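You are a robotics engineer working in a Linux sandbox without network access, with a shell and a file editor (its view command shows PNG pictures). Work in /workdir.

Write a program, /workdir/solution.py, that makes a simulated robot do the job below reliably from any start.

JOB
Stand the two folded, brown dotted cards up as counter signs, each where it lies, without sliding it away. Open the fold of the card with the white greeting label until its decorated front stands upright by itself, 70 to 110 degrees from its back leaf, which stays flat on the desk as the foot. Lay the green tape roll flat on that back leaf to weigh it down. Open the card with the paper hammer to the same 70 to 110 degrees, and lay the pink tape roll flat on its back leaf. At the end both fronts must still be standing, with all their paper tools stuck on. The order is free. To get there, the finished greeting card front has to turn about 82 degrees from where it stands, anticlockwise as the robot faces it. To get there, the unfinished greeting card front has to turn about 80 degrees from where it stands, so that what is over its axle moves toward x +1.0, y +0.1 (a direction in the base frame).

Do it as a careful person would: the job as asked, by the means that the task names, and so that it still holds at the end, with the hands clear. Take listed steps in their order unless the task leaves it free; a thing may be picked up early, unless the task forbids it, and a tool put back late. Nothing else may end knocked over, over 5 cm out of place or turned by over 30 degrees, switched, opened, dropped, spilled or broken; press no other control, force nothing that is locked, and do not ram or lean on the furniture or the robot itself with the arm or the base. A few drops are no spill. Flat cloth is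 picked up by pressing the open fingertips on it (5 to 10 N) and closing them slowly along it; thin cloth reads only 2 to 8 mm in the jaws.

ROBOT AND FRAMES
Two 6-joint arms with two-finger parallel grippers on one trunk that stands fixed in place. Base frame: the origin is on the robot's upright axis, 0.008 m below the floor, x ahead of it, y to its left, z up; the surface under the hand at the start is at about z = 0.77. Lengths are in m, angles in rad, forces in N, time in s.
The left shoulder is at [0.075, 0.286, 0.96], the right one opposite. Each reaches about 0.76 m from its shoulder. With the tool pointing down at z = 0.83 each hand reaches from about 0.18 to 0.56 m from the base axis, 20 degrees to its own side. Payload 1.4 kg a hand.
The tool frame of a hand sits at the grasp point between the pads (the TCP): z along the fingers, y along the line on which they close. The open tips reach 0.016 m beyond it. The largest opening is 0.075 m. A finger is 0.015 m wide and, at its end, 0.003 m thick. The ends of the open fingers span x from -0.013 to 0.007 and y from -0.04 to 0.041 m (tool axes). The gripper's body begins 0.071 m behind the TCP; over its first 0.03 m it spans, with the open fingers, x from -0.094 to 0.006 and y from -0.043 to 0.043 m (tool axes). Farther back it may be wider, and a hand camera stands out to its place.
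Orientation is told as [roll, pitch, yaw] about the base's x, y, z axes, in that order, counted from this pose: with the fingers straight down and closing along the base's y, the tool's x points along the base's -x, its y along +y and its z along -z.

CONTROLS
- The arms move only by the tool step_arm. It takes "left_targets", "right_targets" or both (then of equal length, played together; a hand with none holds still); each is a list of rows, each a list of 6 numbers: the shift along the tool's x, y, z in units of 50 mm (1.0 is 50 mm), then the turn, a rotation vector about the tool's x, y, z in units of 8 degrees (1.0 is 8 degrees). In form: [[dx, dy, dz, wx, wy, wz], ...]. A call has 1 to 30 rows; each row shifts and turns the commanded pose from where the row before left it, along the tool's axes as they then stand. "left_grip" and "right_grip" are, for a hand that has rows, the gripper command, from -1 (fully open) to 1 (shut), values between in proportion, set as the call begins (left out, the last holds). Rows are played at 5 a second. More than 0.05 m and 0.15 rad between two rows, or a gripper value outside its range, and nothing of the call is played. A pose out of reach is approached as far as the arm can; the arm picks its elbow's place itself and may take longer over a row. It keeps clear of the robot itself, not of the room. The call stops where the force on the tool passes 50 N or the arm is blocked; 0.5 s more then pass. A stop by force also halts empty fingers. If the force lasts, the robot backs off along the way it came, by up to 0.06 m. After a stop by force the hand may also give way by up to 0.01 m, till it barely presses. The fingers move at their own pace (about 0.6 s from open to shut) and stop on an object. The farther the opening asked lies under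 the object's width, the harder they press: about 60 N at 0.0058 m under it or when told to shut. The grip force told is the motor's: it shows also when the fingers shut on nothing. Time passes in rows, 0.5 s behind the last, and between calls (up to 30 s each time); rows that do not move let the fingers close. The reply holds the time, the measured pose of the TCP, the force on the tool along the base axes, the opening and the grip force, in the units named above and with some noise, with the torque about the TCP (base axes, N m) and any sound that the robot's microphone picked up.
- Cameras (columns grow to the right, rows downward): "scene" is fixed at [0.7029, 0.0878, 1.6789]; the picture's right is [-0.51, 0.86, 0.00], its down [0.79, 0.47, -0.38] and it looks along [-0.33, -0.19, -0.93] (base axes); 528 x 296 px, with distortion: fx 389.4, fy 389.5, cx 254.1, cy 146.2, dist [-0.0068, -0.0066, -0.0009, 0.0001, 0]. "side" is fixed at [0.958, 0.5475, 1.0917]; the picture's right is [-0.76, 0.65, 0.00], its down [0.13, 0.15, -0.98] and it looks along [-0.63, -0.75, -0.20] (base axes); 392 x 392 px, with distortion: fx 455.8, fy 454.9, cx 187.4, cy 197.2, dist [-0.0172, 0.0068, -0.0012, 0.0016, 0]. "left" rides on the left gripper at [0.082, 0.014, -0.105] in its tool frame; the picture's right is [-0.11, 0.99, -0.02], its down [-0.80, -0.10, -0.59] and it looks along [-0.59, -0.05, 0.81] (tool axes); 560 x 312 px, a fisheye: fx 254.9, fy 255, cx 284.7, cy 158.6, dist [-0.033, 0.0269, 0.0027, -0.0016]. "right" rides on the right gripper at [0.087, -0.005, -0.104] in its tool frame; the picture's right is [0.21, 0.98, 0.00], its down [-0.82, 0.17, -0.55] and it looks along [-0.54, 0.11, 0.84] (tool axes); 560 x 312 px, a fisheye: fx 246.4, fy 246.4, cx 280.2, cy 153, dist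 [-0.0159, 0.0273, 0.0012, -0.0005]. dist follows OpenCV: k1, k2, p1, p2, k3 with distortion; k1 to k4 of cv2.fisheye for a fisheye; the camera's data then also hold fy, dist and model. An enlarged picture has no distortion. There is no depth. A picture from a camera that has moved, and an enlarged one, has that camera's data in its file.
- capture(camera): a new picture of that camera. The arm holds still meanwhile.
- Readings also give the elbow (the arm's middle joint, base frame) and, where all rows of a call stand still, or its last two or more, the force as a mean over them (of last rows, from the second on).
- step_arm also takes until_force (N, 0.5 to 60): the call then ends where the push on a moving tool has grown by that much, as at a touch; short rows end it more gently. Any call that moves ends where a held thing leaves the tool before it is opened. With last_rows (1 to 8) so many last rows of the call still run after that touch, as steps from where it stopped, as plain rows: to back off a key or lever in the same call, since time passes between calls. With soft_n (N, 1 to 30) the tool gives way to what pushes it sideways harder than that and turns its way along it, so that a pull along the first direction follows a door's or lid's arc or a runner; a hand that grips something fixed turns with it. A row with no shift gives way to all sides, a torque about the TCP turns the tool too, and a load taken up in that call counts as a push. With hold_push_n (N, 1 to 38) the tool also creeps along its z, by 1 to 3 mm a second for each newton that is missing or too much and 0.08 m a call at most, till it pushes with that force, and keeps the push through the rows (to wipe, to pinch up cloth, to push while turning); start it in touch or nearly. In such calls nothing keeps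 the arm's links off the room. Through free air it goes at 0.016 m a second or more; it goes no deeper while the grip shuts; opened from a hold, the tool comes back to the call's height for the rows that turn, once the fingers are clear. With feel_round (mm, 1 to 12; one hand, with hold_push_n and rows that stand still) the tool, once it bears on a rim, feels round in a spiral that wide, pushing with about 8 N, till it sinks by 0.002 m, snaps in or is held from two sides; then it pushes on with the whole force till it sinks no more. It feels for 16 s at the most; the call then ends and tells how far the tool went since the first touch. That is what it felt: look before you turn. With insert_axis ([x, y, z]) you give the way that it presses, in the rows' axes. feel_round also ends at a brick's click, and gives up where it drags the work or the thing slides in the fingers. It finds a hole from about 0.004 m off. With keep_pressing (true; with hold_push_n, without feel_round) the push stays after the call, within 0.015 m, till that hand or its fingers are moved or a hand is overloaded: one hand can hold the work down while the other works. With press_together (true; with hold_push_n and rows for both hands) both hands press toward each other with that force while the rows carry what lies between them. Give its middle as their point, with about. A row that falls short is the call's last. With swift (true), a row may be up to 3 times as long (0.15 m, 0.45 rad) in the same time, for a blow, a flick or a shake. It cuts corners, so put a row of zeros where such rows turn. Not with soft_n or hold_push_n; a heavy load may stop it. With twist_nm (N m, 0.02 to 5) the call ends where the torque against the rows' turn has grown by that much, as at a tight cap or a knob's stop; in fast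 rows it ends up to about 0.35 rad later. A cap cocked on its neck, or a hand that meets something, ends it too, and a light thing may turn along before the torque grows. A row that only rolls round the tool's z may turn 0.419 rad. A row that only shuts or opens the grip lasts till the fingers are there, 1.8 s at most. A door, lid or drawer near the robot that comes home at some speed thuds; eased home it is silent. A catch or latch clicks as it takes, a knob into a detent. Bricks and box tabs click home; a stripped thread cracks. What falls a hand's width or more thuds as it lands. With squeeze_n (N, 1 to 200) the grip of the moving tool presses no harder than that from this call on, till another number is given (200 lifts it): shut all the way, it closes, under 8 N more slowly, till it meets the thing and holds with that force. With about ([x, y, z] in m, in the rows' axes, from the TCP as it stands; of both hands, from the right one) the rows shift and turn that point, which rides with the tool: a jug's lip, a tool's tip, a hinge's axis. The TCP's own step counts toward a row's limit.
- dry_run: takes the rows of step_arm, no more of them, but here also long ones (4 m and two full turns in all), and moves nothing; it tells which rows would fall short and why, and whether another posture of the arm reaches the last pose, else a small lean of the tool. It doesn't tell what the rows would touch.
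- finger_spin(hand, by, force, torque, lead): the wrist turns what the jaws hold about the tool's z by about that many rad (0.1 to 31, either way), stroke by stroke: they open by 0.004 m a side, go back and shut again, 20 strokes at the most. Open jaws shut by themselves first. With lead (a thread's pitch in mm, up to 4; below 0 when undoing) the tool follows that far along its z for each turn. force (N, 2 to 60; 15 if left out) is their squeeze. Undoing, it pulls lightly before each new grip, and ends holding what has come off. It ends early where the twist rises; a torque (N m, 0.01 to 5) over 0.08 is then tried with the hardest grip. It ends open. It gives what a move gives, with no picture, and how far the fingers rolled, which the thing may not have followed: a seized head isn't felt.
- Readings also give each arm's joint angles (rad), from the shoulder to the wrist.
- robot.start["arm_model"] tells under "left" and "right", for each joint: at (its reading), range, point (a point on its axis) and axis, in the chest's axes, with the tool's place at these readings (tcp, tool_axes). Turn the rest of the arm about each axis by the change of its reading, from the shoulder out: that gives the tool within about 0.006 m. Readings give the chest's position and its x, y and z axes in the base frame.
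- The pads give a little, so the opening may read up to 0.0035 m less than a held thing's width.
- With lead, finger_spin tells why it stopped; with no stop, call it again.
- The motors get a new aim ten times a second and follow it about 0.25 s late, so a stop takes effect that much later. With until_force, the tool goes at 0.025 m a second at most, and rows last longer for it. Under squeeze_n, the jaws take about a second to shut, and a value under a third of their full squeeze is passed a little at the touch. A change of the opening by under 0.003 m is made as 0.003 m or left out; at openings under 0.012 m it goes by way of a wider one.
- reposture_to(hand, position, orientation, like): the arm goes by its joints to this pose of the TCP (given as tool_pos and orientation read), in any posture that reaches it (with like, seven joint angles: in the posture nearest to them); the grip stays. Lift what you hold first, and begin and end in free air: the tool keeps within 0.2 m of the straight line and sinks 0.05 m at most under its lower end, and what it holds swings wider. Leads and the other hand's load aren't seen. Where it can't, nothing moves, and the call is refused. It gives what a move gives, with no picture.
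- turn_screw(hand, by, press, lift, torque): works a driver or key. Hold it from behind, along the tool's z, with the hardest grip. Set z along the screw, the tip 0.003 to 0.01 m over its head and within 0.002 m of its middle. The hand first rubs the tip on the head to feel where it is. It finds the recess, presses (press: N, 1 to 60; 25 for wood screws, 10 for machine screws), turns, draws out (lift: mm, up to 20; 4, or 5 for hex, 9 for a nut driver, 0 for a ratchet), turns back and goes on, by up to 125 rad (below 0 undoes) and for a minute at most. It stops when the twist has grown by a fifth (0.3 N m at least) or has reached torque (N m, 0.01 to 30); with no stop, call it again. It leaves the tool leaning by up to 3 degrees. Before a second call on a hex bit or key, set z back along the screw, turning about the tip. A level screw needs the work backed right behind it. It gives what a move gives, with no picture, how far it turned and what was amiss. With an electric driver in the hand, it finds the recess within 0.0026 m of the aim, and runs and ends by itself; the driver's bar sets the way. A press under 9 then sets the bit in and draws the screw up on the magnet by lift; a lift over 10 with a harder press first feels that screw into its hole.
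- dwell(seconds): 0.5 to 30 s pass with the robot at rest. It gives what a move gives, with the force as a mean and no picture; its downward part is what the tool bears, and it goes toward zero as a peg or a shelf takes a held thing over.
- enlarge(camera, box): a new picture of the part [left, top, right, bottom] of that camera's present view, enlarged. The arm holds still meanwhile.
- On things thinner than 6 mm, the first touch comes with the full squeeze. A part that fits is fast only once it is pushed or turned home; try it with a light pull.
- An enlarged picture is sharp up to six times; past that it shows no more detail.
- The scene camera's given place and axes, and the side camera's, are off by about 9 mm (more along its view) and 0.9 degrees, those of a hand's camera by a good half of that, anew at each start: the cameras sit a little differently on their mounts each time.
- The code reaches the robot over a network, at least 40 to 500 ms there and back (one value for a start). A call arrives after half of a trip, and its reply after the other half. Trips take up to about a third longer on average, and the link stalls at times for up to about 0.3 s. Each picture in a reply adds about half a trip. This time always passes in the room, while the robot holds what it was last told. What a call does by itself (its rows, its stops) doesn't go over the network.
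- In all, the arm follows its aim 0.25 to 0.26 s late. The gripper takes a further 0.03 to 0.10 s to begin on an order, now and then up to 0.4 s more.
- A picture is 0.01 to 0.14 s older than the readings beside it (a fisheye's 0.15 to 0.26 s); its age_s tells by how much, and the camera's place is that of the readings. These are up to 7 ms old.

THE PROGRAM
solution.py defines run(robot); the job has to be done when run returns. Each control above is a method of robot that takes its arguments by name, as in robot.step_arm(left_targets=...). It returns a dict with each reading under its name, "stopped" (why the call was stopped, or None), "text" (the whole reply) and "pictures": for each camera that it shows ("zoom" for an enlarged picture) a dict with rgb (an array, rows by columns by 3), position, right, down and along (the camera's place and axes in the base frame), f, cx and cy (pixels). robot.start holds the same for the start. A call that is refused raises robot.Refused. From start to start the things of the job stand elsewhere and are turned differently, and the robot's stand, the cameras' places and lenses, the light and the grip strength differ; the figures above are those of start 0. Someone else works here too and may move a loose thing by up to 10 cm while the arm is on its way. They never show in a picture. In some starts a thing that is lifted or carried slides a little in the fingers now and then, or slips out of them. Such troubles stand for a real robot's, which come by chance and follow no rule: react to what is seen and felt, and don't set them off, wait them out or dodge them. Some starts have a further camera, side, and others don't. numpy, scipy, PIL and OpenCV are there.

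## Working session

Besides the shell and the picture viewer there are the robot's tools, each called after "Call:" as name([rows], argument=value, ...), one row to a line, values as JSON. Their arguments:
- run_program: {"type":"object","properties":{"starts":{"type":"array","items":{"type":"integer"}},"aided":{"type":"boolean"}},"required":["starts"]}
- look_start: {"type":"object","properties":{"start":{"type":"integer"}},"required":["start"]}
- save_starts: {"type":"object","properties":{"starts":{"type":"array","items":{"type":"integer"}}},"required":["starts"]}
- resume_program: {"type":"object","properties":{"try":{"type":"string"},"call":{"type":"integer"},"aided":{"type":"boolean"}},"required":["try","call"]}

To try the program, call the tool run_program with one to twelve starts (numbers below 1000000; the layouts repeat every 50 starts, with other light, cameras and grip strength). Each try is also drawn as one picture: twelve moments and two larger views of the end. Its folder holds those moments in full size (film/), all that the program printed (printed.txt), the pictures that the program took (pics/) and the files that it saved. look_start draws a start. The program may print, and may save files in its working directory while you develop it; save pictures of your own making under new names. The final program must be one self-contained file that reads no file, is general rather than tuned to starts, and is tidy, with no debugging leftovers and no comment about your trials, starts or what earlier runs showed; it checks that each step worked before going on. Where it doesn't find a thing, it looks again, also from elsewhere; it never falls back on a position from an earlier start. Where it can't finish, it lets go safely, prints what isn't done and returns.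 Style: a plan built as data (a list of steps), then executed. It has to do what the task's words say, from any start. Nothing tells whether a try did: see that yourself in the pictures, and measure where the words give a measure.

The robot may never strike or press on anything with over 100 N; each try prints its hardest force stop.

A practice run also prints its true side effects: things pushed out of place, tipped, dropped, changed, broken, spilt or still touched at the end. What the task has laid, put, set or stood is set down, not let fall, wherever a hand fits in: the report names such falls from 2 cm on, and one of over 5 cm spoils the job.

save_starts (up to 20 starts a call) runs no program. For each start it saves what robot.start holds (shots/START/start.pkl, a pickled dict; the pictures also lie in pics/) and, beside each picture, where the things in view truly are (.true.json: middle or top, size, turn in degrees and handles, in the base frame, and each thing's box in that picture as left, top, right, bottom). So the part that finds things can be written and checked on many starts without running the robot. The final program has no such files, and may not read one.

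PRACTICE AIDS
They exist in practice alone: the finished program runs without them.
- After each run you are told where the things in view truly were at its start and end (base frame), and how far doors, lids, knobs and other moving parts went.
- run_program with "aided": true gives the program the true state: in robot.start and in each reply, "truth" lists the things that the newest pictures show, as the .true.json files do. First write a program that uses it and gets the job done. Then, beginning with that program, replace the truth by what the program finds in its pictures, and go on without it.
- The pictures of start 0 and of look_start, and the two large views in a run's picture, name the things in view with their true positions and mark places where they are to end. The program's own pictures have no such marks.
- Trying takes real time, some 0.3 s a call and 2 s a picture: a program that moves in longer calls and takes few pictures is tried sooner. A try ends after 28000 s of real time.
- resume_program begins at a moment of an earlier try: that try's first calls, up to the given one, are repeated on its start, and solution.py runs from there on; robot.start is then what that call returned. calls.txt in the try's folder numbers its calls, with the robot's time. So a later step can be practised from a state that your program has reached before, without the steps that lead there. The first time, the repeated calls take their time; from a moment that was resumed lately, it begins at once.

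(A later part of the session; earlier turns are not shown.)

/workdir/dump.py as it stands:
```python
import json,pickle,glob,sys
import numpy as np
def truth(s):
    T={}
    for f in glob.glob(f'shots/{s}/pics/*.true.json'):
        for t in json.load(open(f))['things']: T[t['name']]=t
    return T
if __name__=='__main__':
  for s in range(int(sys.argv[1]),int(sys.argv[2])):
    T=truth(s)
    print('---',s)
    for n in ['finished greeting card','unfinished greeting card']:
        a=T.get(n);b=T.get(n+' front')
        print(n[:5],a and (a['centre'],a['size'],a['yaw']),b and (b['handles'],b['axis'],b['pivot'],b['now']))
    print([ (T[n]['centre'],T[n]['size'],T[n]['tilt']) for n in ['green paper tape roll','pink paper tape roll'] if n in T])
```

View /workdir/m.png

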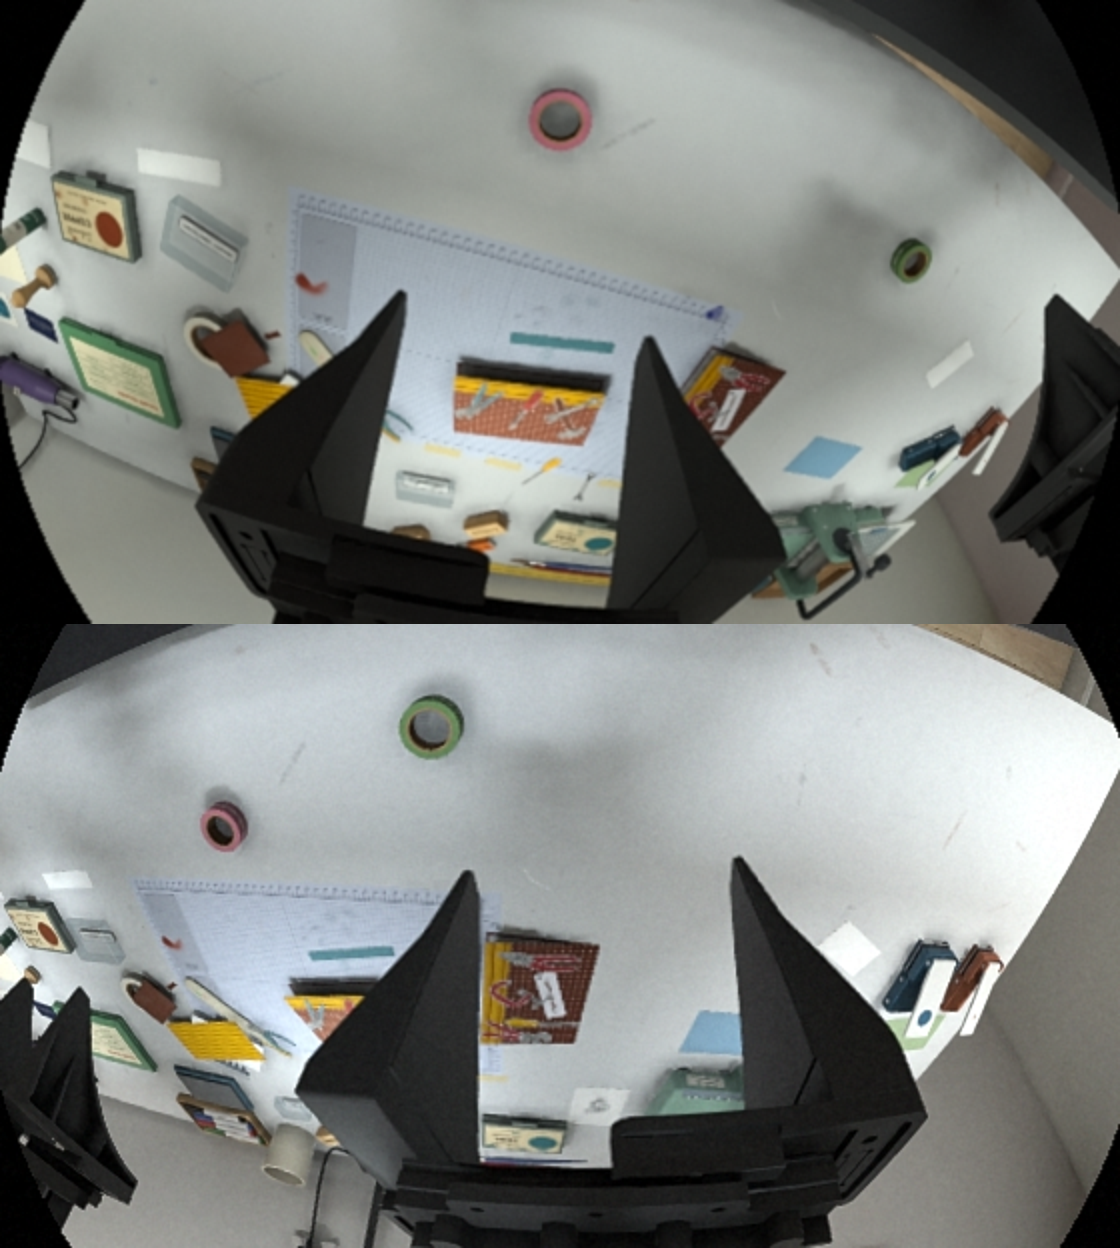

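```bash
mkdir -p /workdir/dev; cd /workdir; cat > dev/base.py <<'E'
import numpy as np, cv2, pickle
from scipy.spatial.transform import Rotation as Rot
from scipy.optimize import least_squares
np.set_printoptions(precision=4, suppress=True, linewidth=200)
DOWN = np.diag([-1.0, 1.0, -1.0])
UP = np.array([0.0, 0.0, 1.0])
def unit(v):
    v = np.asarray(v, float); return v / np.linalg.norm(v)
def turn(axis, deg):
    return Rot.from_rotvec(unit(axis) * np.radians(deg)).as_matrix()
def attitude(az, tilt, roll):
    return turn(UP, az) @ turn([0, 1, 0], -tilt) @ DOWN @ turn(UP, roll)
def read_pose(r, h):
    return np.array(r[h + '_tool_pos'], float), Rot.from_euler('xyz', r[h + '_orientation']).as_matrix() @ DOWN
class Kin:
    def __init__(s, start, h):
        m = start['arm_model'][h]; k = [0, 1, 3, 4, 5, 6]
        C = np.array(start['chest axes']).T; c = np.array(start['chest position'])
        s.at = np.array(m['at'])[k]; s.lo, s.hi = np.array(m['range'])[k].T
        s.point = np.array(m['point'])[k] @ C.T + c; s.axis = np.array([unit(a) for a in np.array(m['axis'])[k] @ C.T])
        s.tcp = C @ m['tcp'] + c; s.R = Rot.from_matrix(C @ np.array(m['tool_axes']).T).as_matrix()
    def fk(s, q):
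        R = np.eye(3); t = np.zeros(3); P = []; A = []
        for p, a, d in zip(s.point, s.axis, q - s.at):
            P.append(R @ p + t); A.append(R @ a)
            Q = cv2.Rodrigues(a * d)[0]
            t = t + R @ (p - Q @ p); R = R @ Q
        return R @ s.tcp + t, R @ s.R, np.array(P), np.array(A)
    def ik(s, p, R, q=None):
        q = s.at.copy() if q is None else q.copy()
        for _ in range(60):
            t, Q, P, A = s.fk(q)
            e = np.r_[p - t, 0.2 * cv2.Rodrigues(R @ Q.T)[0].ravel()]
            if np.linalg.norm(e) < 1e-4: break
            J = np.vstack([np.cross(A, t - P).T, 0.2 * A.T])
            d = J.T @ np.linalg.solve(J @ J.T + 1e-4 * np.eye(6), e)
            q = np.clip(q + d * min(1, 0.4 / np.abs(d).max()), s.lo, s.hi)
        return q, np.linalg.norm(e)
class Arm:
    def __init__(s, robot, h):
        s.robot = robot; s.h = h; s.last = robot.start
        s.p, s.R = read_pose(robot.start, h)
    def path(s, poses, step=0.03, ang=0.12, still=0, **kw):
        rows = []; p, R = s.p, s.R; ps = []
        for p1, R1 in poses:
            p1 = np.asarray(p1, float); R1 = R if R1 is None else R1
            w = Rot.from_matrix(R.T @ R1).as_rotvec()
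            n = int(max(1, np.ceil(np.linalg.norm(p1 - p) / step), np.ceil(np.linalg.norm(w) / ang)))
            d = (p1 - p) / n; Q = Rot.from_rotvec(w / n).as_matrix()
            for _ in range(n):
                rows.append(np.r_[R.T @ d / 0.05, np.degrees(w / n) / 8].tolist()); p = p + d; R = R @ Q; ps.append((p, R))
        rows += [[0.0] * 6] * still; ps += [(p, R)] * still
        for i in range(0, len(rows), 30):
            a = {s.h + '_targets': rows[i:i + 30]}
            k = dict(kw)
            if 'grip' in k: a[s.h + '_grip'] = k.pop('grip')
            s.last = r = s.robot.step_arm(**a, **k)
            s.p, s.R = ps[min(i + 30, len(rows)) - 1]
            if r['stopped']:
                print('STOPPED', r['stopped']); s.p, s.R = read_pose(r, s.h); break
        return r
    def go(s, p, R=None, **kw):
        return s.path([(p, R)], **kw)
    def show(s, tag=''):
        r = s.last; p, R = read_pose(r, s.h)
        print(tag, s.h, 't', r['clock'], 'p', p, 'err', (p - s.p) * 1000, 'rot', np.degrees(Rot.from_matrix(R @ s.R.T).as_rotvec()).round(1), 'F', r[s.h + '_force'], 'w', r[s.h + '_grip_width'])
E
cat > dev/e1.py <<'E'
def run(robot):
    R = Arm(robot, 'right'); L = Arm(robot, 'left')
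    r = L.go([0.3, 0.35, 0.97], attitude(0, 0, 0)); L.show(); print(r['text']); print(list(r), list(r['pictures']))
    for i in range(3):
        L.go(L.p); L.show('zero')
    for i in range(4):
        L.go(L.p + [0, 0, -0.003]); L.show('dn')
    for i in range(4):
        L.go(L.p + [0, 0, 0.003]); L.show('up')
    c = robot.start['pictures']['side']
    def zoom(p, h=70):
        d = np.array(p) - c['position']; z = d @ c['along']
        u = c['cx'] + c['f'] * (d @ c['right']) / z; v = c['cy'] + c['f'] * (d @ c['down']) / z
        r = robot.enlarge(camera='side', box=[int(max(0,u - h)), int(max(0,v - h)), int(min(391,u + h)), int(v + h)])
        print({k: (v if k != 'rgb' else v.shape) for k, v in r['pictures']['zoom'].items()}, r.get('clock'), list(r))
    L.go([0.48, 0.1, 0.92], attitude(-47, 0, 0)); L.show(); zoom(L.p + [0, 0, 0.12], 110); zoom(L.p + [0, 0, 0.025], 45)
    L.go([0.48, 0.1, 0.92], attitude(43, 0, 0)); L.show(); zoom(L.p + [0, 0, 0.12], 110); zoom(L.p + [0, 0, 0.025], 45)
    r = robot.dry_run(left_targets=[[-8, 0, 0, 0, 0, 0]]); print(r)
E
cat dev/base.py dev/e1.py > solution.py
```

```text
(no output)
```

Call:
run_program(starts=[0], aided=true)

```text
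start 0: the program ran to its end; ended at 23 s after 19 calls; force stops 0; side effects: none; picture: runs/002_start0/film.png
truly, at the start (base frame, m): finished greeting card front middle [0.563, 0.021, 0.777], turned to 7.8 degrees (shut 0.0, open 120.0); green paper tape roll middle [0.332, 0.153, 0.777], turned -111.0 degrees; finished greeting card middle [0.562, 0.021, 0.77], turned -9.0 degrees; unfinished greeting card front middle [0.603, -0.182, 0.78], turned to 10.0 degrees (shut 0.0, open 120.0); pink paper tape roll middle [0.304, -0.215, 0.777], turned 176.0 degrees; unfinished greeting card middle [0.603, -0.182, 0.77], turned -87.0 degrees; paper spirit level middle [0.508, -0.164, 0.77], turned -85.0 degrees; long-nosed paper pliers middle [0.51, 0.028, 0.779], turned -9.0 degrees; red paper screwdriver middle [0.593, -0.181, 0.783], turned -87.0 degrees; grey paper spanner middle [0.58, -0.138, 0.784], turned -87.0 degrees; blue paper pliers middle [0.591, -0.231, 0.783], turned -87.0 degrees; paper clamp middle [0.552, 0.008, 0.781], turned -9.0 degrees; glued greeting label middle [0.559, 0.037, 0.776], turned 8.0 degrees; paper hammer middle [0.601, -0.137, 0.78], turned -87.0 degrees; white tag scrap middle [0.445, 0.341, 0.77], turned -120.0 degrees; happy birthday stamp block middle [0.464, -0.522, 0.784], turned -114.0 degrees
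truly, at the end (base frame, m): finished greeting card front middle [0.563, 0.021, 0.777], turned to 7.8 degrees (shut 0.0, open 120.0); green paper tape roll middle [0.332, 0.153, 0.777], turned -111.0 degrees; finished greeting card middle [0.562, 0.021, 0.77], turned -9.0 degrees; unfinished greeting card front middle [0.603, -0.182, 0.78], turned to 10.0 degrees (shut 0.0, open 120.0); pink paper tape roll middle [0.304, -0.215, 0.777], turned 176.0 degrees; unfinished greeting card middle [0.603, -0.182, 0.77], turned -87.0 degrees; long-nosed paper pliers middle [0.51, 0.028, 0.779], turned -9.0 degrees; glued greeting label middle [0.559, 0.037, 0.776], turned 8.0 degrees; paper clamp middle [0.552, 0.008, 0.781], turned -9.0 degrees; glued yellow paper screwdriver middle [0.6, 0.028, 0.777], turned -9.0 degrees; red paper pliers middle [0.612, 0.0, 0.78], turned -9.0 degrees; blue card panel middle [0.637, 0.24, 0.77], turned -99.0 degrees; white tag scrap middle [0.445, 0.341, 0.77], turned -120.0 degrees; grey paper spanner middle [0.58, -0.138, 0.784], turned -87.0 degrees; paper spirit level middle [0.508, -0.164, 0.77], turned -85.0 degrees; paper hammer middle [0.601, -0.137, 0.78], turned -87.0 degrees
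truly, parts that move: finished greeting card front turns from 0 (shut) to 120 (open) degrees: 7.8 at the start, 7.8 to 7.8 on the way, 7.8 at the end; unfinished greeting card front turns from 0 (shut) to 120 (open) degrees: 10 at the start, 10 to 10 on the way, 10 at the end; circle punch lever turns from 0 (shut) to 18 (open) degrees: -0 at the start, -0 to -0 on the way, -0 at the end; tag hole punch lever turns from 0 (shut) to 18 (open) degrees: -0 at the start, -0 to -0 on the way, -0 at the end; press crank turns from 0 (shut) to 360 (open) degrees: 0 at the start, 0 to 0 on the way, 0 at the end
.777], 'handles': [[0.555, -0.026, 0.784]], 'moves': 'turns', 'axis': [-0.99, 0.16, 0.0], 'pivot': [0.571, 0.073, 0.77], 'now': 7.8, 'shut_open': [0.0, 120.0]}, {'name': 'green paper tape roll', 'centre': [0.332, 0.153, 0.777], 'size': [0.044, 0.044, 0.015], 'yaw': -111.0, 'tilt': 0, 'foot_top_z': [0.769, 0.784]}, {'name': 'finished greeting card', 'centre': [0.562, 0.021, 0.77], 'size': [0.15, 0.105, 0.0], 'yaw': -9.0, 'tilt': 0, 'foot_top_z': [0.769, 0.77]}, {'name': 'unfinished greeting card front', 'centre': [0.603, -0.182, 0.78], 'handles': [[0.556, -0.185, 0.788]], 'moves': 'turns', 'axis': [-0.06, 1.0, 0.0], 'pivot': [0.655, -0.179, 0.77], 'now': 10.0, 'shut_open': [0.0, 120.0]}, {'name': 'pink paper tape roll', 'centre': [0.304, -0.215, 0.777], 'size': [0.044, 0.044, 0.015], 'yaw': 176.0, 'tilt': 0, 'foot_top_z': [0.769, 0.784]}, {'name': 'unfinished greeting card', 'centre': [0.603, -0.182, 0.77], 'size': [0.148, 0.105, 0.0], 'yaw': -87.0, 'tilt': 0, 'foot_top_z': [0.77, 0.77]}, {'name': 'long-nosed paper pliers', 'centre': [0.51, 0.028, 0.779], 'size': [0.025, 0.077, 0.001], 'yaw': -9.0, 'tilt': 8, 'foot_top_z': [0.773, 0.785]}, {'name': 'glued greeting label',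 'centre': [0.559, 0.037, 0.776], 'size': [0.068, 0.02, 0.0], 'yaw': 8.0, 'tilt': 8, 'foot_top_z': [0.773, 0.779]}, {'name': 'paper clamp', 'centre': [0.552, 0.008, 0.781], 'size': [0.042, 0.063, 0.002], 'yaw': -9.0, 'tilt': 8, 'foot_top_z': [0.775, 0.786]}, {'name': 'glued yellow paper screwdriver', 'centre': [0.6, 0.028, 0.777], 'size': [0.015, 0.079, 0.001], 'yaw': -9.0, 'tilt': 8, 'foot_top_z': [0.771, 0.783]}, {'name': 'red paper pliers', 'centre': [0.612, 0.0, 0.78], 'size': [0.041, 0.077, 0.002], 'yaw': -9.0, 'tilt': 8, 'foot_top_z': [0.774, 0.787]}, {'name': 'blue card panel', 'centre': [0.637, 0.24, 0.77], 'size': [0.105, 0.074, 0.0], 'yaw': -99.0, 'tilt': 0, 'foot_top_z': [0.769, 0.77]}, {'name': 'white tag scrap', 'centre': [0.445, 0.341, 0.77], 'size': [0.042, 0.075, 0.0], 'yaw': -120.0, 'tilt': 0, 'foot_top_z': [0.77, 0.77]}, {'name': 'grey paper spanner', 'centre': [0.58, -0.138, 0.784], 'size': [0.05, 0.053, 0.002], 'yaw': -87.0, 'tilt': 10, 'foot_top_z': [0.779, 0.79]}, {'name': 'paper spirit level', 'centre': [0.508, -0.164, 0.77], 'size': [0.099, 0.013, 0.0], 'yaw': -85.0, 'tilt': 180, 'foot_top_z': [0.77, 0.77]}, {'name': 'paper hammer', 'centre': [0.601, -0.137, 0.78], 'size': [0.043, 0.078, 0.0], 'yaw': -87.0, 'tilt': 10, 'foot_top_z': [0.773, 0.787]}], 'pictures': {}}
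```

```bash
cd /workdir/runs/002_start0; ls . pics film | head -60; cut -c1-700 printed.txt; cat calls.txt | cut -c1-200| head -5; python3 -c "
from PIL import Image
import glob
f=sorted(glob.glob('pics/*zoom*.png'));print(f)
W=Image.new('RGB',(1200,1200))
for i,x in enumerate(f): W.paste(Image.open(x).point(lambda v:int(255*(v/255)**0.55)).resize((600,600),Image.BICUBIC),(600*(i%2),600*(i//2)))
W.save('/workdir/m.png')"
```

```text
.:
calls.txt
film
film.png
pics
printed.txt
solution.py

film:
00_0s.png
01_0s.png
02_6s.png
03_6s.png
04_11s.png
05_11s.png
06_17s.png
07_17s.png
08_22s.png
09_22s.png
10_23s.png
11_23s.png

pics:
000_left.json
000_left.png
000_right.json
000_right.png
000_scene.json
000_scene.png
000_side.json
000_side.png
017_zoom.json
017_zoom.png
018_zoom.json
018_zoom.png
020_zoom.json
020_zoom.png
021_zoom.json
021_zoom.png
 left t 2.7 p [0.297  0.3485 0.9708] err [-3.  -1.5  0.8] rot [ 0.3  0.3 -0.1] F [-4.9, -1.9, -1.6] w 0.075
clock: 2.7
left_tool_pos: [0.297, 0.3485, 0.9708]
left_orientation: [0.005, 0.005, -0.001]
left_force: [-4.9, -1.9, -1.6]
left_torque: [0.08, 0.05, 0.06]
left_grip_width: 0.075
left_finger_force: 0.1
left_joint angles: [-0.168, 0.054, 0.0, 1.808, 1.285, 1.576, -0.169]
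left_elbow: [0.094, 0.306, 1.2241]
right_tool_pos: [0.3203, -0.229, 1.0234]
right_orientation: [0.007, 0.002, 0.0]
right_force: [0.3, -0.3, -0.1]
right_torque: [0.03, -0.01, 0.03]
right_grip_width: 0.075
right_finger_force: 0.1
right_joint angles: [0.225, 0.168, 0.0, 1.47, 1.504, 1.564, 0.225]
right_elbow: [0.1219, -0.286, 1.22]
left joints allow a turn about the tool's z of: [1.92, -2.269]
chest position: [0.0001, 0.0, 0.9601]
chest axes: [[1.0, 0.0, 0.0], [0.0, 1.0, 0.0], [0.0, 0.0, 1.0]]
['stopped', 'text', 'clock', 'left_tool_pos', 'left_orientation', 'left_force', 'left_torque', 'left_grip_width', 'left_finger_force', 'left_joint angles', 'left_elbow', 'right_tool_pos', 'right_orientation', 'right_force', 'right_torque', 'right_grip_width', 'right_finger_force', 'right_joint angles', 'right_elbow', "left joints allow a turn about the tool's z of", 'chest position', 'chest axes', 'truth', 'pictures'] []
zero left t 3.8 p [0.2971 0.3485 0.9708] err [-2.9 -1.5  0.8] rot [ 0.3  0.3 -0. ] F [-2.1, -1.6, -1.2] w 0.075
zero left t 4.8 p [0.2971 0.3485 0.9708] err [-2.9 -1.5  0.8] rot [ 0.3  0.3 -0. ] F [-2.5, -1.3, -1.3] w 0.075
zero left t 5.8 p [0.2971 0.3485 0.9708] err [-2.9 -1.5  0.8] rot [ 0.3  0.3 -0. ] F [-2.2, -0.9, -1.4] w 0.075
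dn left t 6.8 p [0.2996 0.3493 0.9701] err [-0.4 -0.7  3.1] rot [ 0.4 -0.3  0. ] F [-0.3, -0.4, 1.3] w 0.075
dn left t 7.8 p [0.2999 0.349  0.968 ] err [-0.1 -1.   4. ] rot [ 0.4 -0.5  0. ] F [0.9, 0.0, 0.7] w 0.075
dn left t 8.9 p [0.3011 0.3492 0.9647] err [ 1.1 -0.8  3.7] rot [ 0.4 -0.6  0. ] F [-0.3, -1.4, 1.6] w 0.075
dn left t 9.9 p [0.3003 0.349  0.9619] err [ 0.3 -1.   3.9] rot [ 0.4 -0.5 -0.1] F [0.0, 0.3, 1.3] w 0.075
up left t 10.9 p [0.2992 0.349  0.9618] err [-0.8 -1.   0.8] rot [ 0.4 -0.2  0. ] F [-3.9, -2.2, -3.0] w 0.075
up left t 11.9 p [0.2999 0.3493 0.9645] err [-0.1 -0.7  0.5] rot [ 0.4 -0.3 -0.1] F [-4.0, -1.4, -1.3] w 0.075
up left t 13.0 p [0.3001 0.3488 0.9664] err [ 0.1 -1.2 -0.6] rot [ 0.4 -0.3 -0.1] F [-3.7, -0.2, -1.6] w 0.075
up left t 13.9 p [0.2996 0.3494 0.9692] err [-0.4 -0.6 -0.8] rot [ 0.3 -0.1 -0.1] F [-6.5, -1.3, -3.1] w 0.075
 left t 16.9 p [0.4745 0.1181 0.9255] err [-5.5 18.1  5.5] rot [-1.7 -3.   4.7] F [-10.7, 5.2, -3.6] w 0.075
{'position': array([0.958 , 0.5475, 1.0917]), 'right': array([-0.7619,  0.6477,  0.    ]), 'down': array([ 0.1316,  0.1548, -0.9791]), 'along': array([-0.6341, -0.746 , -0.2032]), 'f': 809.0, 'cx': 104.3, 'cy': 299.4, 'age_s': 0.09, 'rgb': (392, 392, 3)} None ['stopped', 'text', '1.77 times; it has an f, cx and cy of its own', 'truth', 'pictures']
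{'position': array([0.958 , 0.5475, 1.0917]), 'right': array([-0.7619,  0.6477,  0.    ]), 'down': array([ 0.1316,  0.1548, -0.9791]), 'along': array([-0.6341, -0.746 , -0.2032]), 'f': 1980.3, 'cx': -24.0, 'cy': 161.9, 'age_s': 0.12, 'rgb': (392, 392, 3)} None ['stopped', 'text', '4.34 times; it has an f, cx and cy of its own', 'truth', 'pictures']
 left t 21.5 p [0.4618 0.1208 0.9194] err [-18.2  20.8  -0.6] rot [0.2 0.9 3.6] F [-1.4, 0.0, -1.2] w 0.075
{'position': array([0.958 , 0.5475, 1.0917]), 'right': array([-0.7619,  0.6477,  0.    ]), 'down': array([ 0.1316,  0.1548, -0.9791]), 'along': array([-0.6341, -0.746 , -0.2032]), 'f': 809.0, 'cx': 104.3, 'cy': 299.4, 'age_s': 0.102, 'rgb': (392, 392, 3)} None ['stopped', 'text', '1.77 times; it has an f, cx and cy of its own', 'truth', 'pictures']
{'position': array([0.958 , 0.5475, 1.0917]), 'right': array([-0.7619,  0.6477,  0.    ]), 'down': array([ 0.1316,  0.1548, -0.9791]), 'along': array([-0.6341, -0.746 , -0.2032]), 'f': 1980.3, 'cx': -24.0, 'cy': 161.9, 'age_s': 0.119, 'rgb': (392, 392, 3)} None ['stopped', 'text', '4.34 times; it has an f, cx and cy of its own', 'truth', 'pictures']
{'stopped': None, 'text': 'left hand would fall short: row 1 (row 1: joint 4 at its end (1 is at the shoulder); short by 0.34 m and 0.0 rad; no clear posture reaches the last pose from here)', 'left hand would fall short': 'row 1 (row 1: joint 4 at its end (1 is at the shoulder); short by 0.34 m and 0.0 rad; no clear posture reaches the last pose from here)', 'truth': [{'name': 'finished greeting card front', 'centre': [0.563, 0.021, 0.777], 'handles': [[0.555, -0.026, 0.784]], 'moves': 'turns', 'axis': [-0.99, 0.16, 0.0], 'pivot': [0.571, 0.073, 0.77], 'now': 7.8, 'shut_open': [0.0, 120.0]}, {'name': 'green paper tape roll', 'centre':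 [0.332, 0.153, 0.777], 'size': [0.044, 0.044, 0.015], 'y
1 2.7 s step_arm
2 3.8 s step_arm
3 4.8 s step_arm
4 5.8 s step_arm
5 6.8 s step_arm
['pics/017_zoom.png', 'pics/018_zoom.png', 'pics/020_zoom.png', 'pics/021_zoom.png']
```

View /workdir/m.png

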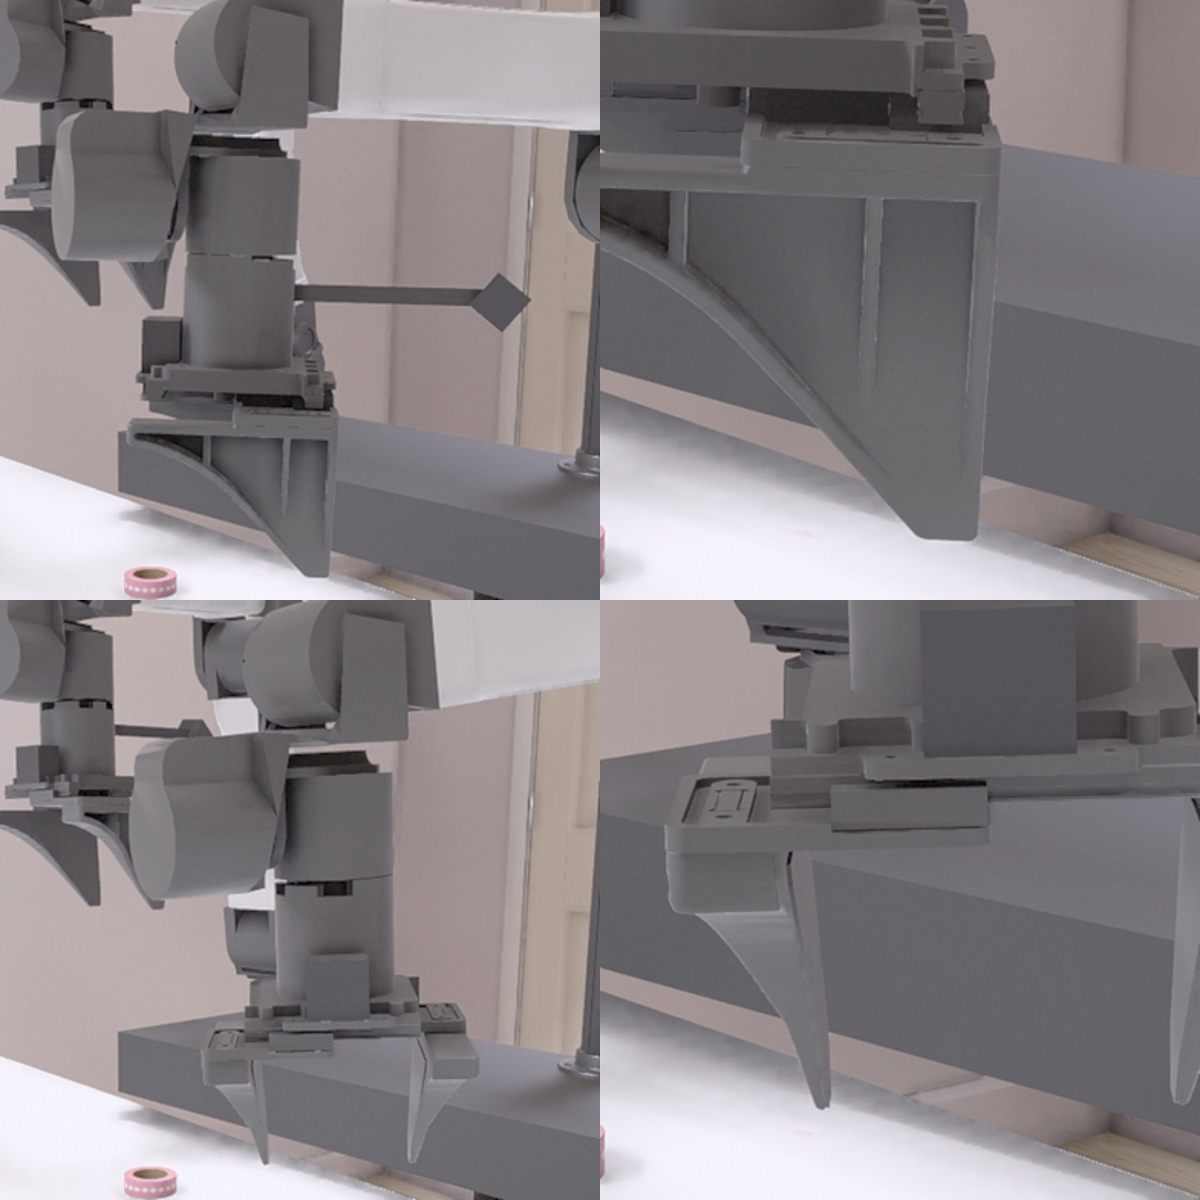

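```bash
cd /workdir; cat >> dev/base.py <<'E'
def tr(r, n):
    for t in r['truth']:
        if t['name'] == n: return t
def card_true(r, n):
    f = tr(r, n + ' greeting card front'); u = unit(f['axis']); return np.array(f['pivot']), u, np.cross(u, UP)
def state(r, n):
    f = tr(r, n + ' greeting card front'); b = tr(r, n + ' greeting card')
    print('    front', f and (f['now'], f['pivot'], f['axis']), 'back', b and (b['tilt'], b['foot_top_z']))
def zoom(robot, p, h=70, cam='side'):
    c = robot.start['pictures'][cam]
    d = np.array(p) - c['position']; z = d @ c['along']
    u = c['cx'] + c['f'] * (d @ c['right']) / z; v = c['cy'] + c['f'] * (d @ c['down']) / z
    H, W = c['rgb'].shape[:2]
    u = np.clip(u, h, W - 1 - h); v = np.clip(v, h, H - 1 - h)
    return robot.enlarge(camera=cam, box=[int(u - h), int(v - h), int(u + h), int(v + h)])
E
cat > dev/e2.py <<'E'
def run(robot):
    A = Arm(robot, 'right'); L = Arm(robot, 'left')
    L.go([0.3, 0.35, 0.97], attitude(0, 0, 0))
    piv, u, n = card_true(robot.start, 'unfinished')
    az = np.degrees(np.arctan2(n[1], n[0]))
    R = attitude(az, 60, 90); tip = np.array([0, -0.039, 0.016])
    def P(d, h): return piv - n * d + UP * h - R @ tip
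    A.go(P(0.14, 0.10), R); A.show('above'); robot.capture(camera='right')
    A.go(P(0.125, 0.03)); A.show('low'); zoom(robot, piv - n * .09 + UP * .03, 50)
    for h in (0.015, 0.01, 0.005, 0, -0.005, -0.01):
        A.go(P(0.125, h)); A.show(str(h))
    zoom(robot, piv - n * .09 + UP * .03, 50); robot.capture(camera='right')
    A.go(P(0.125, 0.006)); A.show()
    A.go(P(0.09, 0.006), step=0.005); A.show('in'); state(A.last, 'unfinished'); zoom(robot, piv - n * .09 + UP * .03, 50); robot.capture(camera='right')
    for a in range(10, 101, 10):
        A.go(P(0.088 * np.cos(np.radians(a)), 0.088 * np.sin(np.radians(a))), step=0.005); A.show(str(a)); state(A.last, 'unfinished')
        if a in (30, 60, 100): state(zoom(robot, piv - n * .05 + UP * .05, 60), 'unfinished')
    A.go(P(0.1, 0.1), step=0.01); state(A.last, 'unfinished'); state(robot.capture(camera='right'), 'unfinished')
    robot.dwell(seconds=10); state(zoom(robot, piv - n * .05 + UP * .05, 60), 'unfinished')
E
cat > dev/mont.py <<'E'
import sys,glob
from PIL import Image
cols=int(sys.argv[1]); w=int(sys.argv[2]); f=sys.argv[3:]
im=[Image.open(x).convert('RGB') for x in f]; im=[i.resize((w,int(i.height*w/i.width)),Image.BICUBIC) for i in im]
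h=max(i.height for i in im)
W=Image.new('RGB',(cols*w,h*((len(im)+cols-1)//cols)))
for i,x in enumerate(im): W.paste(x,(w*(i%cols),h*(i//cols)))
W.save('/workdir/m.png')
E
cat dev/base.py dev/e2.py > solution.py
```

```text
(no output)
```

Call:
run_program(starts=[0], aided=true)

```text
start 0: the program ran to its end; ended at 53 s after 34 calls; force stops 0; side effects: none; picture: runs/003_start0/film.png
truly, at the start (base frame, m): finished greeting card front middle [0.563, 0.021, 0.777], turned to 7.8 degrees (shut 0.0, open 120.0); green paper tape roll middle [0.332, 0.153, 0.777], turned -111.0 degrees; finished greeting card middle [0.562, 0.021, 0.77], turned -9.0 degrees; unfinished greeting card front middle [0.603, -0.182, 0.78], turned to 10.0 degrees (shut 0.0, open 120.0); pink paper tape roll middle [0.304, -0.215, 0.777], turned 176.0 degrees; unfinished greeting card middle [0.603, -0.182, 0.77], turned -87.0 degrees; paper spirit level middle [0.508, -0.164, 0.77], turned -85.0 degrees; long-nosed paper pliers middle [0.51, 0.028, 0.779], turned -9.0 degrees; red paper screwdriver middle [0.593, -0.181, 0.783], turned -87.0 degrees; grey paper spanner middle [0.58, -0.138, 0.784], turned -87.0 degrees; blue paper pliers middle [0.591, -0.231, 0.783], turned -87.0 degrees; paper clamp middle [0.552, 0.008, 0.781], turned -9.0 degrees; glued greeting label middle [0.559, 0.037, 0.776], turned 8.0 degrees; paper hammer middle [0.601, -0.137, 0.78], turned -87.0 degrees; white tag scrap middle [0.445, 0.341, 0.77], turned -120.0 degrees; happy birthday stamp block middle [0.464, -0.522, 0.784], turned -114.0 degrees
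truly, at the end (base frame, m): finished greeting card front middle [0.563, 0.021, 0.777], turned to 7.8 degrees (shut 0.0, open 120.0); green paper tape roll middle [0.332, 0.153, 0.777], turned -111.0 degrees; finished greeting card middle [0.562, 0.021, 0.77], turned -9.0 degrees; unfinished greeting card front middle [0.651, -0.179, 0.822], turned to 84.1 degrees (shut 0.0, open 120.0); pink paper tape roll middle [0.304, -0.215, 0.777], turned 176.0 degrees; unfinished greeting card middle [0.603, -0.182, 0.77], turned -87.0 degrees; red paper screwdriver middle [0.651, -0.178, 0.833], turned -87.0 degrees; grey paper spanner middle [0.647, -0.134, 0.843], turned -87.0 degrees; blue paper pliers middle [0.653, -0.227, 0.838], turned -87.0 degrees; paper hammer middle [0.649, -0.133, 0.824], turned -87.0 degrees; paper spirit level middle [0.508, -0.164, 0.77], turned -85.0 degrees; yellow paper screwdriver middle [0.712, -0.141, 0.77], turned -95.0 degrees; teal paper pliers middle [0.658, -0.328, 0.773], turned -95.0 degrees; paper clamp middle [0.552, 0.008, 0.781], turned -9.0 degrees; red paper pliers middle [0.612, 0.0, 0.78], turned -9.0 degrees; yellow paper wrench middle [0.672, -0.338, 0.774], turned -95.0 degrees
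truly, parts that move: finished greeting card front turns from 0 (shut) to 120 (open) degrees: 7.8 at the start, 7.8 to 7.8 on the way, 7.8 at the end; unfinished greeting card front turns from 0 (shut) to 120 (open) degrees: 10 at the start, 10 to 85 on the way, 84.1 at the end; circle punch lever turns from 0 (shut) to 18 (open) degrees: -0 at the start, -0 to -0 on the way, -0 at the end; tag hole punch lever turns from 0 (shut) to 18 (open) degrees: -0 at the start, -0 to -0 on the way, -0 at the end
 [-3.726  -0.5476 -7.756 ] rot [ 0.1  0.7 -0.1] F [0.7, 1.1, -4.5] w 0.075
    front (10.9, [0.655, -0.179, 0.77], [-0.06, 1.0, 0.0]) back (0, [0.77, 0.77])
20 right t 23.4 p [ 0.5749 -0.1831  0.8342] err [-3.189   0.5147 -7.6728] rot [ 0.1  0.7 -0. ] F [1.1, 0.5, -4.0] w 0.075
    front (17.3, [0.655, -0.179, 0.77], [-0.06, 1.0, 0.0]) back (0, [0.77, 0.77])
30 right t 25.0 p [ 0.5813 -0.1828  0.8473] err [-3.26    0.4264 -8.475 ] rot [ 0.1  0.8 -0. ] F [-0.3, 1.0, -2.6] w 0.075
    front (25.1, [0.656, -0.179, 0.77], [-0.06, 1.0, 0.0]) back (0, [0.77, 0.77])
    front (25.1, [0.656, -0.179, 0.77], [-0.06, 1.0, 0.0]) back (0, [0.77, 0.77])
40 right t 27.1 p [ 0.5894 -0.1824  0.8601] err [-3.9426  0.2994 -8.2403] rot [ 0.2  0.8 -0.1] F [-0.3, 0.6, -2.9] w 0.075
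    front (33.7, [0.656, -0.179, 0.77], [-0.06, 1.0, 0.0]) back (0, [0.77, 0.77])
50 right t 28.8 p [ 0.6    -0.1825  0.87  ] err [-4.1697 -0.4502 -9.1869] rot [ 0.2  0.8 -0.1] F [-0.1, 1.5, -2.5] w 0.075
    front (42.7, [0.656, -0.179, 0.77], [-0.06, 1.0, 0.0]) back (0, [0.77, 0.77])
60 right t 30.4 p [ 0.6138 -0.1816  0.8842] err [-2.9124 -0.3027 -3.7852] rot [ 0.3  0.2 -0.1] F [-3.4, -0.6, -1.2] w 0.075
    front (55.8, [0.656, -0.179, 0.77], [-0.06, 1.0, 0.0]) back (0, [0.77, 0.77])
    front (55.8, [0.656, -0.179, 0.77], [-0.06, 1.0, 0.0]) back (0, [0.77, 0.77])
70 right t 32.6 p [ 0.6294 -0.1796  0.899 ] err [-1.1897  0.8646  4.5321] rot [ 0.3 -0.6 -0.1] F [-5.8, -0.6, 1.3] w 0.075
    front (68.9, [0.656, -0.179, 0.77], [-0.06, 1.0, 0.0]) back (0, [0.77, 0.77])
80 right t 34.3 p [ 0.6439 -0.1787  0.9035] err [-1.4799  0.8772  5.0619] rot [ 0.4 -0.6 -0. ] F [-9.0, -0.1, 1.3] w 0.075
    front (78.1, [0.656, -0.179, 0.77], [-0.06, 1.0, 0.0]) back (0, [0.77, 0.77])
90 right t 35.9 p [ 0.6593 -0.1773  0.9047] err [-1.3335  1.362   4.925 ] rot [ 0.4 -0.7 -0.1] F [-7.5, -1.1, 1.5] w 0.075
    front (84.9, [0.656, -0.179, 0.77], [-0.06, 1.0, 0.0]) back (3, [0.77, 0.775])
100 right t 37.5 p [ 0.6752 -0.177   0.9035] err [-0.6871  0.7468  5.0619] rot [ 0.4 -0.7 -0.1] F [-7.0, -0.5, 1.2] w 0.075
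    front (85.0, [0.656, -0.179, 0.77], [-0.06, 1.0, 0.0]) back (12, [0.77, 0.792])
    front (85.0, [0.656, -0.179, 0.77], [-0.06, 1.0, 0.0]) back (12, [0.77, 0.792])
    front (84.1, [0.656, -0.179, 0.77], [-0.06, 1.0, 0.0]) back (0, [0.77, 0.77])
    front (84.1, [0.656, -0.179, 0.77], [-0.06, 1.0, 0.0]) back (0, [0.77, 0.77])
    front (84.1, [0.656, -0.179, 0.77], [-0.06, 1.0, 0.0]) back (0, [0.77, 0.77])
```

```bash
cd /workdir/runs/003_start0; head -13 printed.txt; ls pics/*.png; python3 ../../dev/mont.py 3 480 pics/*zoom.png $(ls pics/*right.png | tail -n +2 | sed -n '1p;3p')
```

```text
above right t 6.7 p [ 0.5217 -0.1881  0.9158] err [ 0.8152 -1.0531  4.025 ] rot [-0.  -0.4  0.2] F [0.1, -0.8, 3.6] w 0.075
low right t 8.6 p [ 0.5326 -0.1872  0.8418] err [-3.2579 -1.0515  0.025 ] rot [-0.1  0.4  0. ] F [-3.8, 0.3, 2.5] w 0.075
0.015 right t 10.0 p [ 0.5337 -0.1863  0.828 ] err [-2.1579 -0.1515  1.225 ] rot [-0.1  0.2  0.2] F [-2.7, -0.1, 4.6] w 0.075
0.01 right t 11.0 p [ 0.5334 -0.187   0.8217] err [-2.4579 -0.8515 -0.075 ] rot [-0.1  0.4  0. ] F [-3.6, -0.1, 2.6] w 0.075
0.005 right t 12.0 p [ 0.5333 -0.1869  0.8179] err [-2.5579 -0.7515  1.125 ] rot [-0.1  0.3  0. ] F [-2.7, 0.0, 2.3] w 0.075
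0 right t 13.1 p [ 0.5344 -0.1868  0.8127] err [-1.4579 -0.6515  0.925 ] rot [-0.1  0.3  0. ] F [-2.2, 0.6, 2.4] w 0.075
-0.005 right t 14.1 p [ 0.5353 -0.1866  0.811 ] err [-0.5579 -0.4515  4.225 ] rot [ 0.  -0.2  0. ] F [-2.7, 0.0, 4.6] w 0.075
-0.01 right t 15.2 p [ 0.5362 -0.186   0.8111] err [0.3421 0.1485 9.325 ] rot [ 0.1 -0.8  0.2] F [-5.0, -0.1, 5.9] w 0.075
 right t 17.1 p [ 0.5342 -0.1862  0.8114] err [-1.6579 -0.0515 -6.375 ] rot [-0.   0.5  0.2] F [-0.6, 0.6, -4.2] w 0.075
in right t 19.4 p [ 0.5705 -0.1836  0.8229] err [-0.295   0.4523  5.125 ] rot [ 0.2 -0.7 -0.1] F [-4.4, 0.6, 2.0] w 0.075
    front (10.9, [0.655, -0.179, 0.77], [-0.06, 1.0, 0.0]) back (0, [0.77, 0.77])
10 right t 21.7 p [ 0.5704 -0.1844  0.8193] err [-3.726  -0.5476 -7.756 ] rot [ 0.1  0.7 -0.1] F [0.7, 1.1, -4.5] w 0.075
    front (10.9, [0.655, -0.179, 0.77], [-0.06, 1.0, 0.0]) back (0, [0.77, 0.77])
pics/000_left.png
pics/000_right.png
pics/000_scene.png
pics/000_side.png
pics/004_right.png
pics/006_zoom.png
pics/014_zoom.png
pics/015_right.png
pics/019_zoom.png
pics/020_right.png
pics/025_zoom.png
pics/030_zoom.png
pics/036_zoom.png
pics/039_right.png
pics/042_zoom.png
```

View /workdir/m.png

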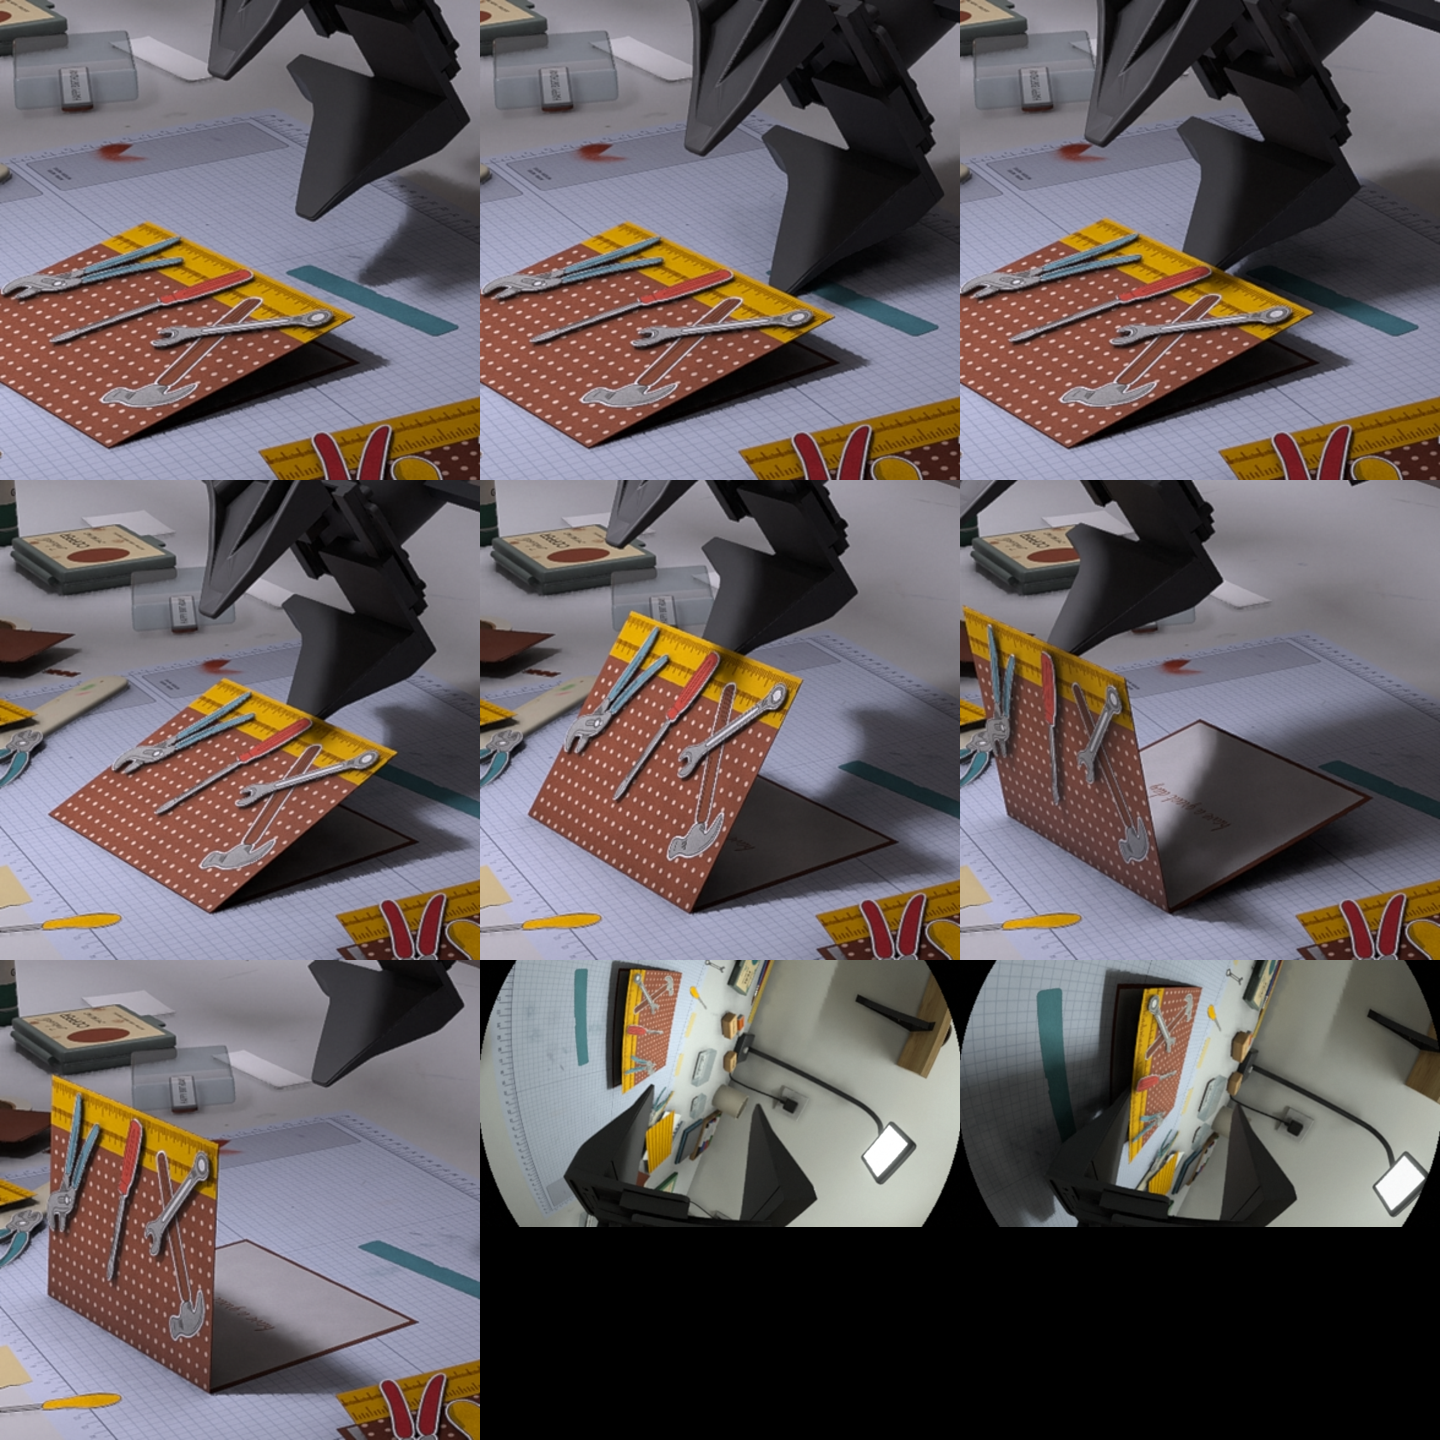

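```bash
cd /workdir; cat > dev/k1.py <<'E'
import sys; sys.path[:0]=['dev','.']
from base import *
from dump import truth
for s in [0,1,4,7,11,13]:
    st=pickle.load(open(f'shots/{s}/start.pkl','rb')); K=Kin(st,'right'); T=truth(s)
    for nm in ['finished','unfinished']:
        f=T[nm+' greeting card front']; u=unit(f['axis']); n=np.cross(u,UP); piv=np.array(f['pivot']); az=np.degrees(np.arctan2(n[1],n[0]))
        out=[]
        for roll in (90,-90):
            o=''
            for d in range(-60,31,10):
                R=attitude(az+d,60,roll); tip=np.array([0,-0.039*np.sign(roll),0.016]); m=9;q=None
                for dd,h in [(0.13,0.06),(0.125,0.007),(0.09,0.007),(0.06,0.06),(-0.02,0.085)]:
                    q,e=K.ik(piv-n*dd+UP*h-R@tip,R,q); m=min(m,np.min(np.minimum(q-K.lo,K.hi-q)) if e<1e-3 else -1)
                o+=' %3d'%np.degrees(m) if m>0 else '   .'
            out.append(o)
        o=''
        for d in range(-60,31,10):
            R=attitude(az+d,40,0); q,e=K.ik(piv-n*0.07+UP*0.018,R); m=np.min(np.minimum(q-K.lo,K.hi-q)) if e<1e-3 else -1
            o+=' %3d'%np.degrees(m) if m>0 else '   .'
        print('%2d'%s,nm[:3],' |'.join(out+[o]))
E
python3 dev/k1.py
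```

```text
 0 fin   19  26  32  39  46  39   .   .   .   . |  34  28  21  13   5   .   .   .   .   . |  62  62  62  61  59  56  47  29   .   .
 0 unf    .   .   .   .   8  16  24  31  38  45 |   .   .   .  41  49  42  35  29  22  15 |  36  50  55  61  67  71  71  72  71  70
 1 fin    .   .   .   .   .   .   .   .   .   . |   .   .   .   .   .   .   .   .   .   . |   .   .   .   .   .   .   .   .   .   .
 1 unf    .   .   .   .   .   .   .   2  11  19 |   .   .   .   .   .  31  37  44  41  34 |   .   .  12  34  48  54  59  65  68  69
 4 fin    2  11  18  25  31  37   .   .   .   . |   .   .  21  32  25  18  11   2   .   . |  34  44  49  51  51  49  44  34   .   .
 4 unf    .   .   .   .   .   .   .   5  14  22 |   .   .   .   .  29  32  38  46  39  32 |   .  18  32  45  52  56  61  67  71  70
 7 fin   18  24  30  37   .   .   .   .   .   . |  20  30  23  16   8   .   .   .   .   . |  37  40  39  35  24   .   .   .   .   .
 7 unf    .   .   .   .   3  12  20  27  34  41 |   .   .   .   .  28  45  38  31  25  18 |   .  18  44  53  56  59  60  61  61  60
11 fin   16  23  29  35  33   .   .   .   .   . |  25  32  25  18  11   2   .   .   .   . |  45  48  48  46  41  29   .   .   .   .
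11 unf    .   .   .   .   .   9  17  25  32  39 |   .   .   .   .  42  47  40  33  27  20 |   .  31  47  57  62  65  67  67  67  67
13 fin   17  24  30  36  13   .   .   .   .   . |  21  30  24  17   9   0   .   .   .   . |  39  42  42  38  29   .   .   .   .   .
13 unf    .   .   .   .   2  12  19  27  33  40 |   .   .   .   .  34  45  38  32  25  19 |   .  27  47  54  58  60  61  62  62  61
```

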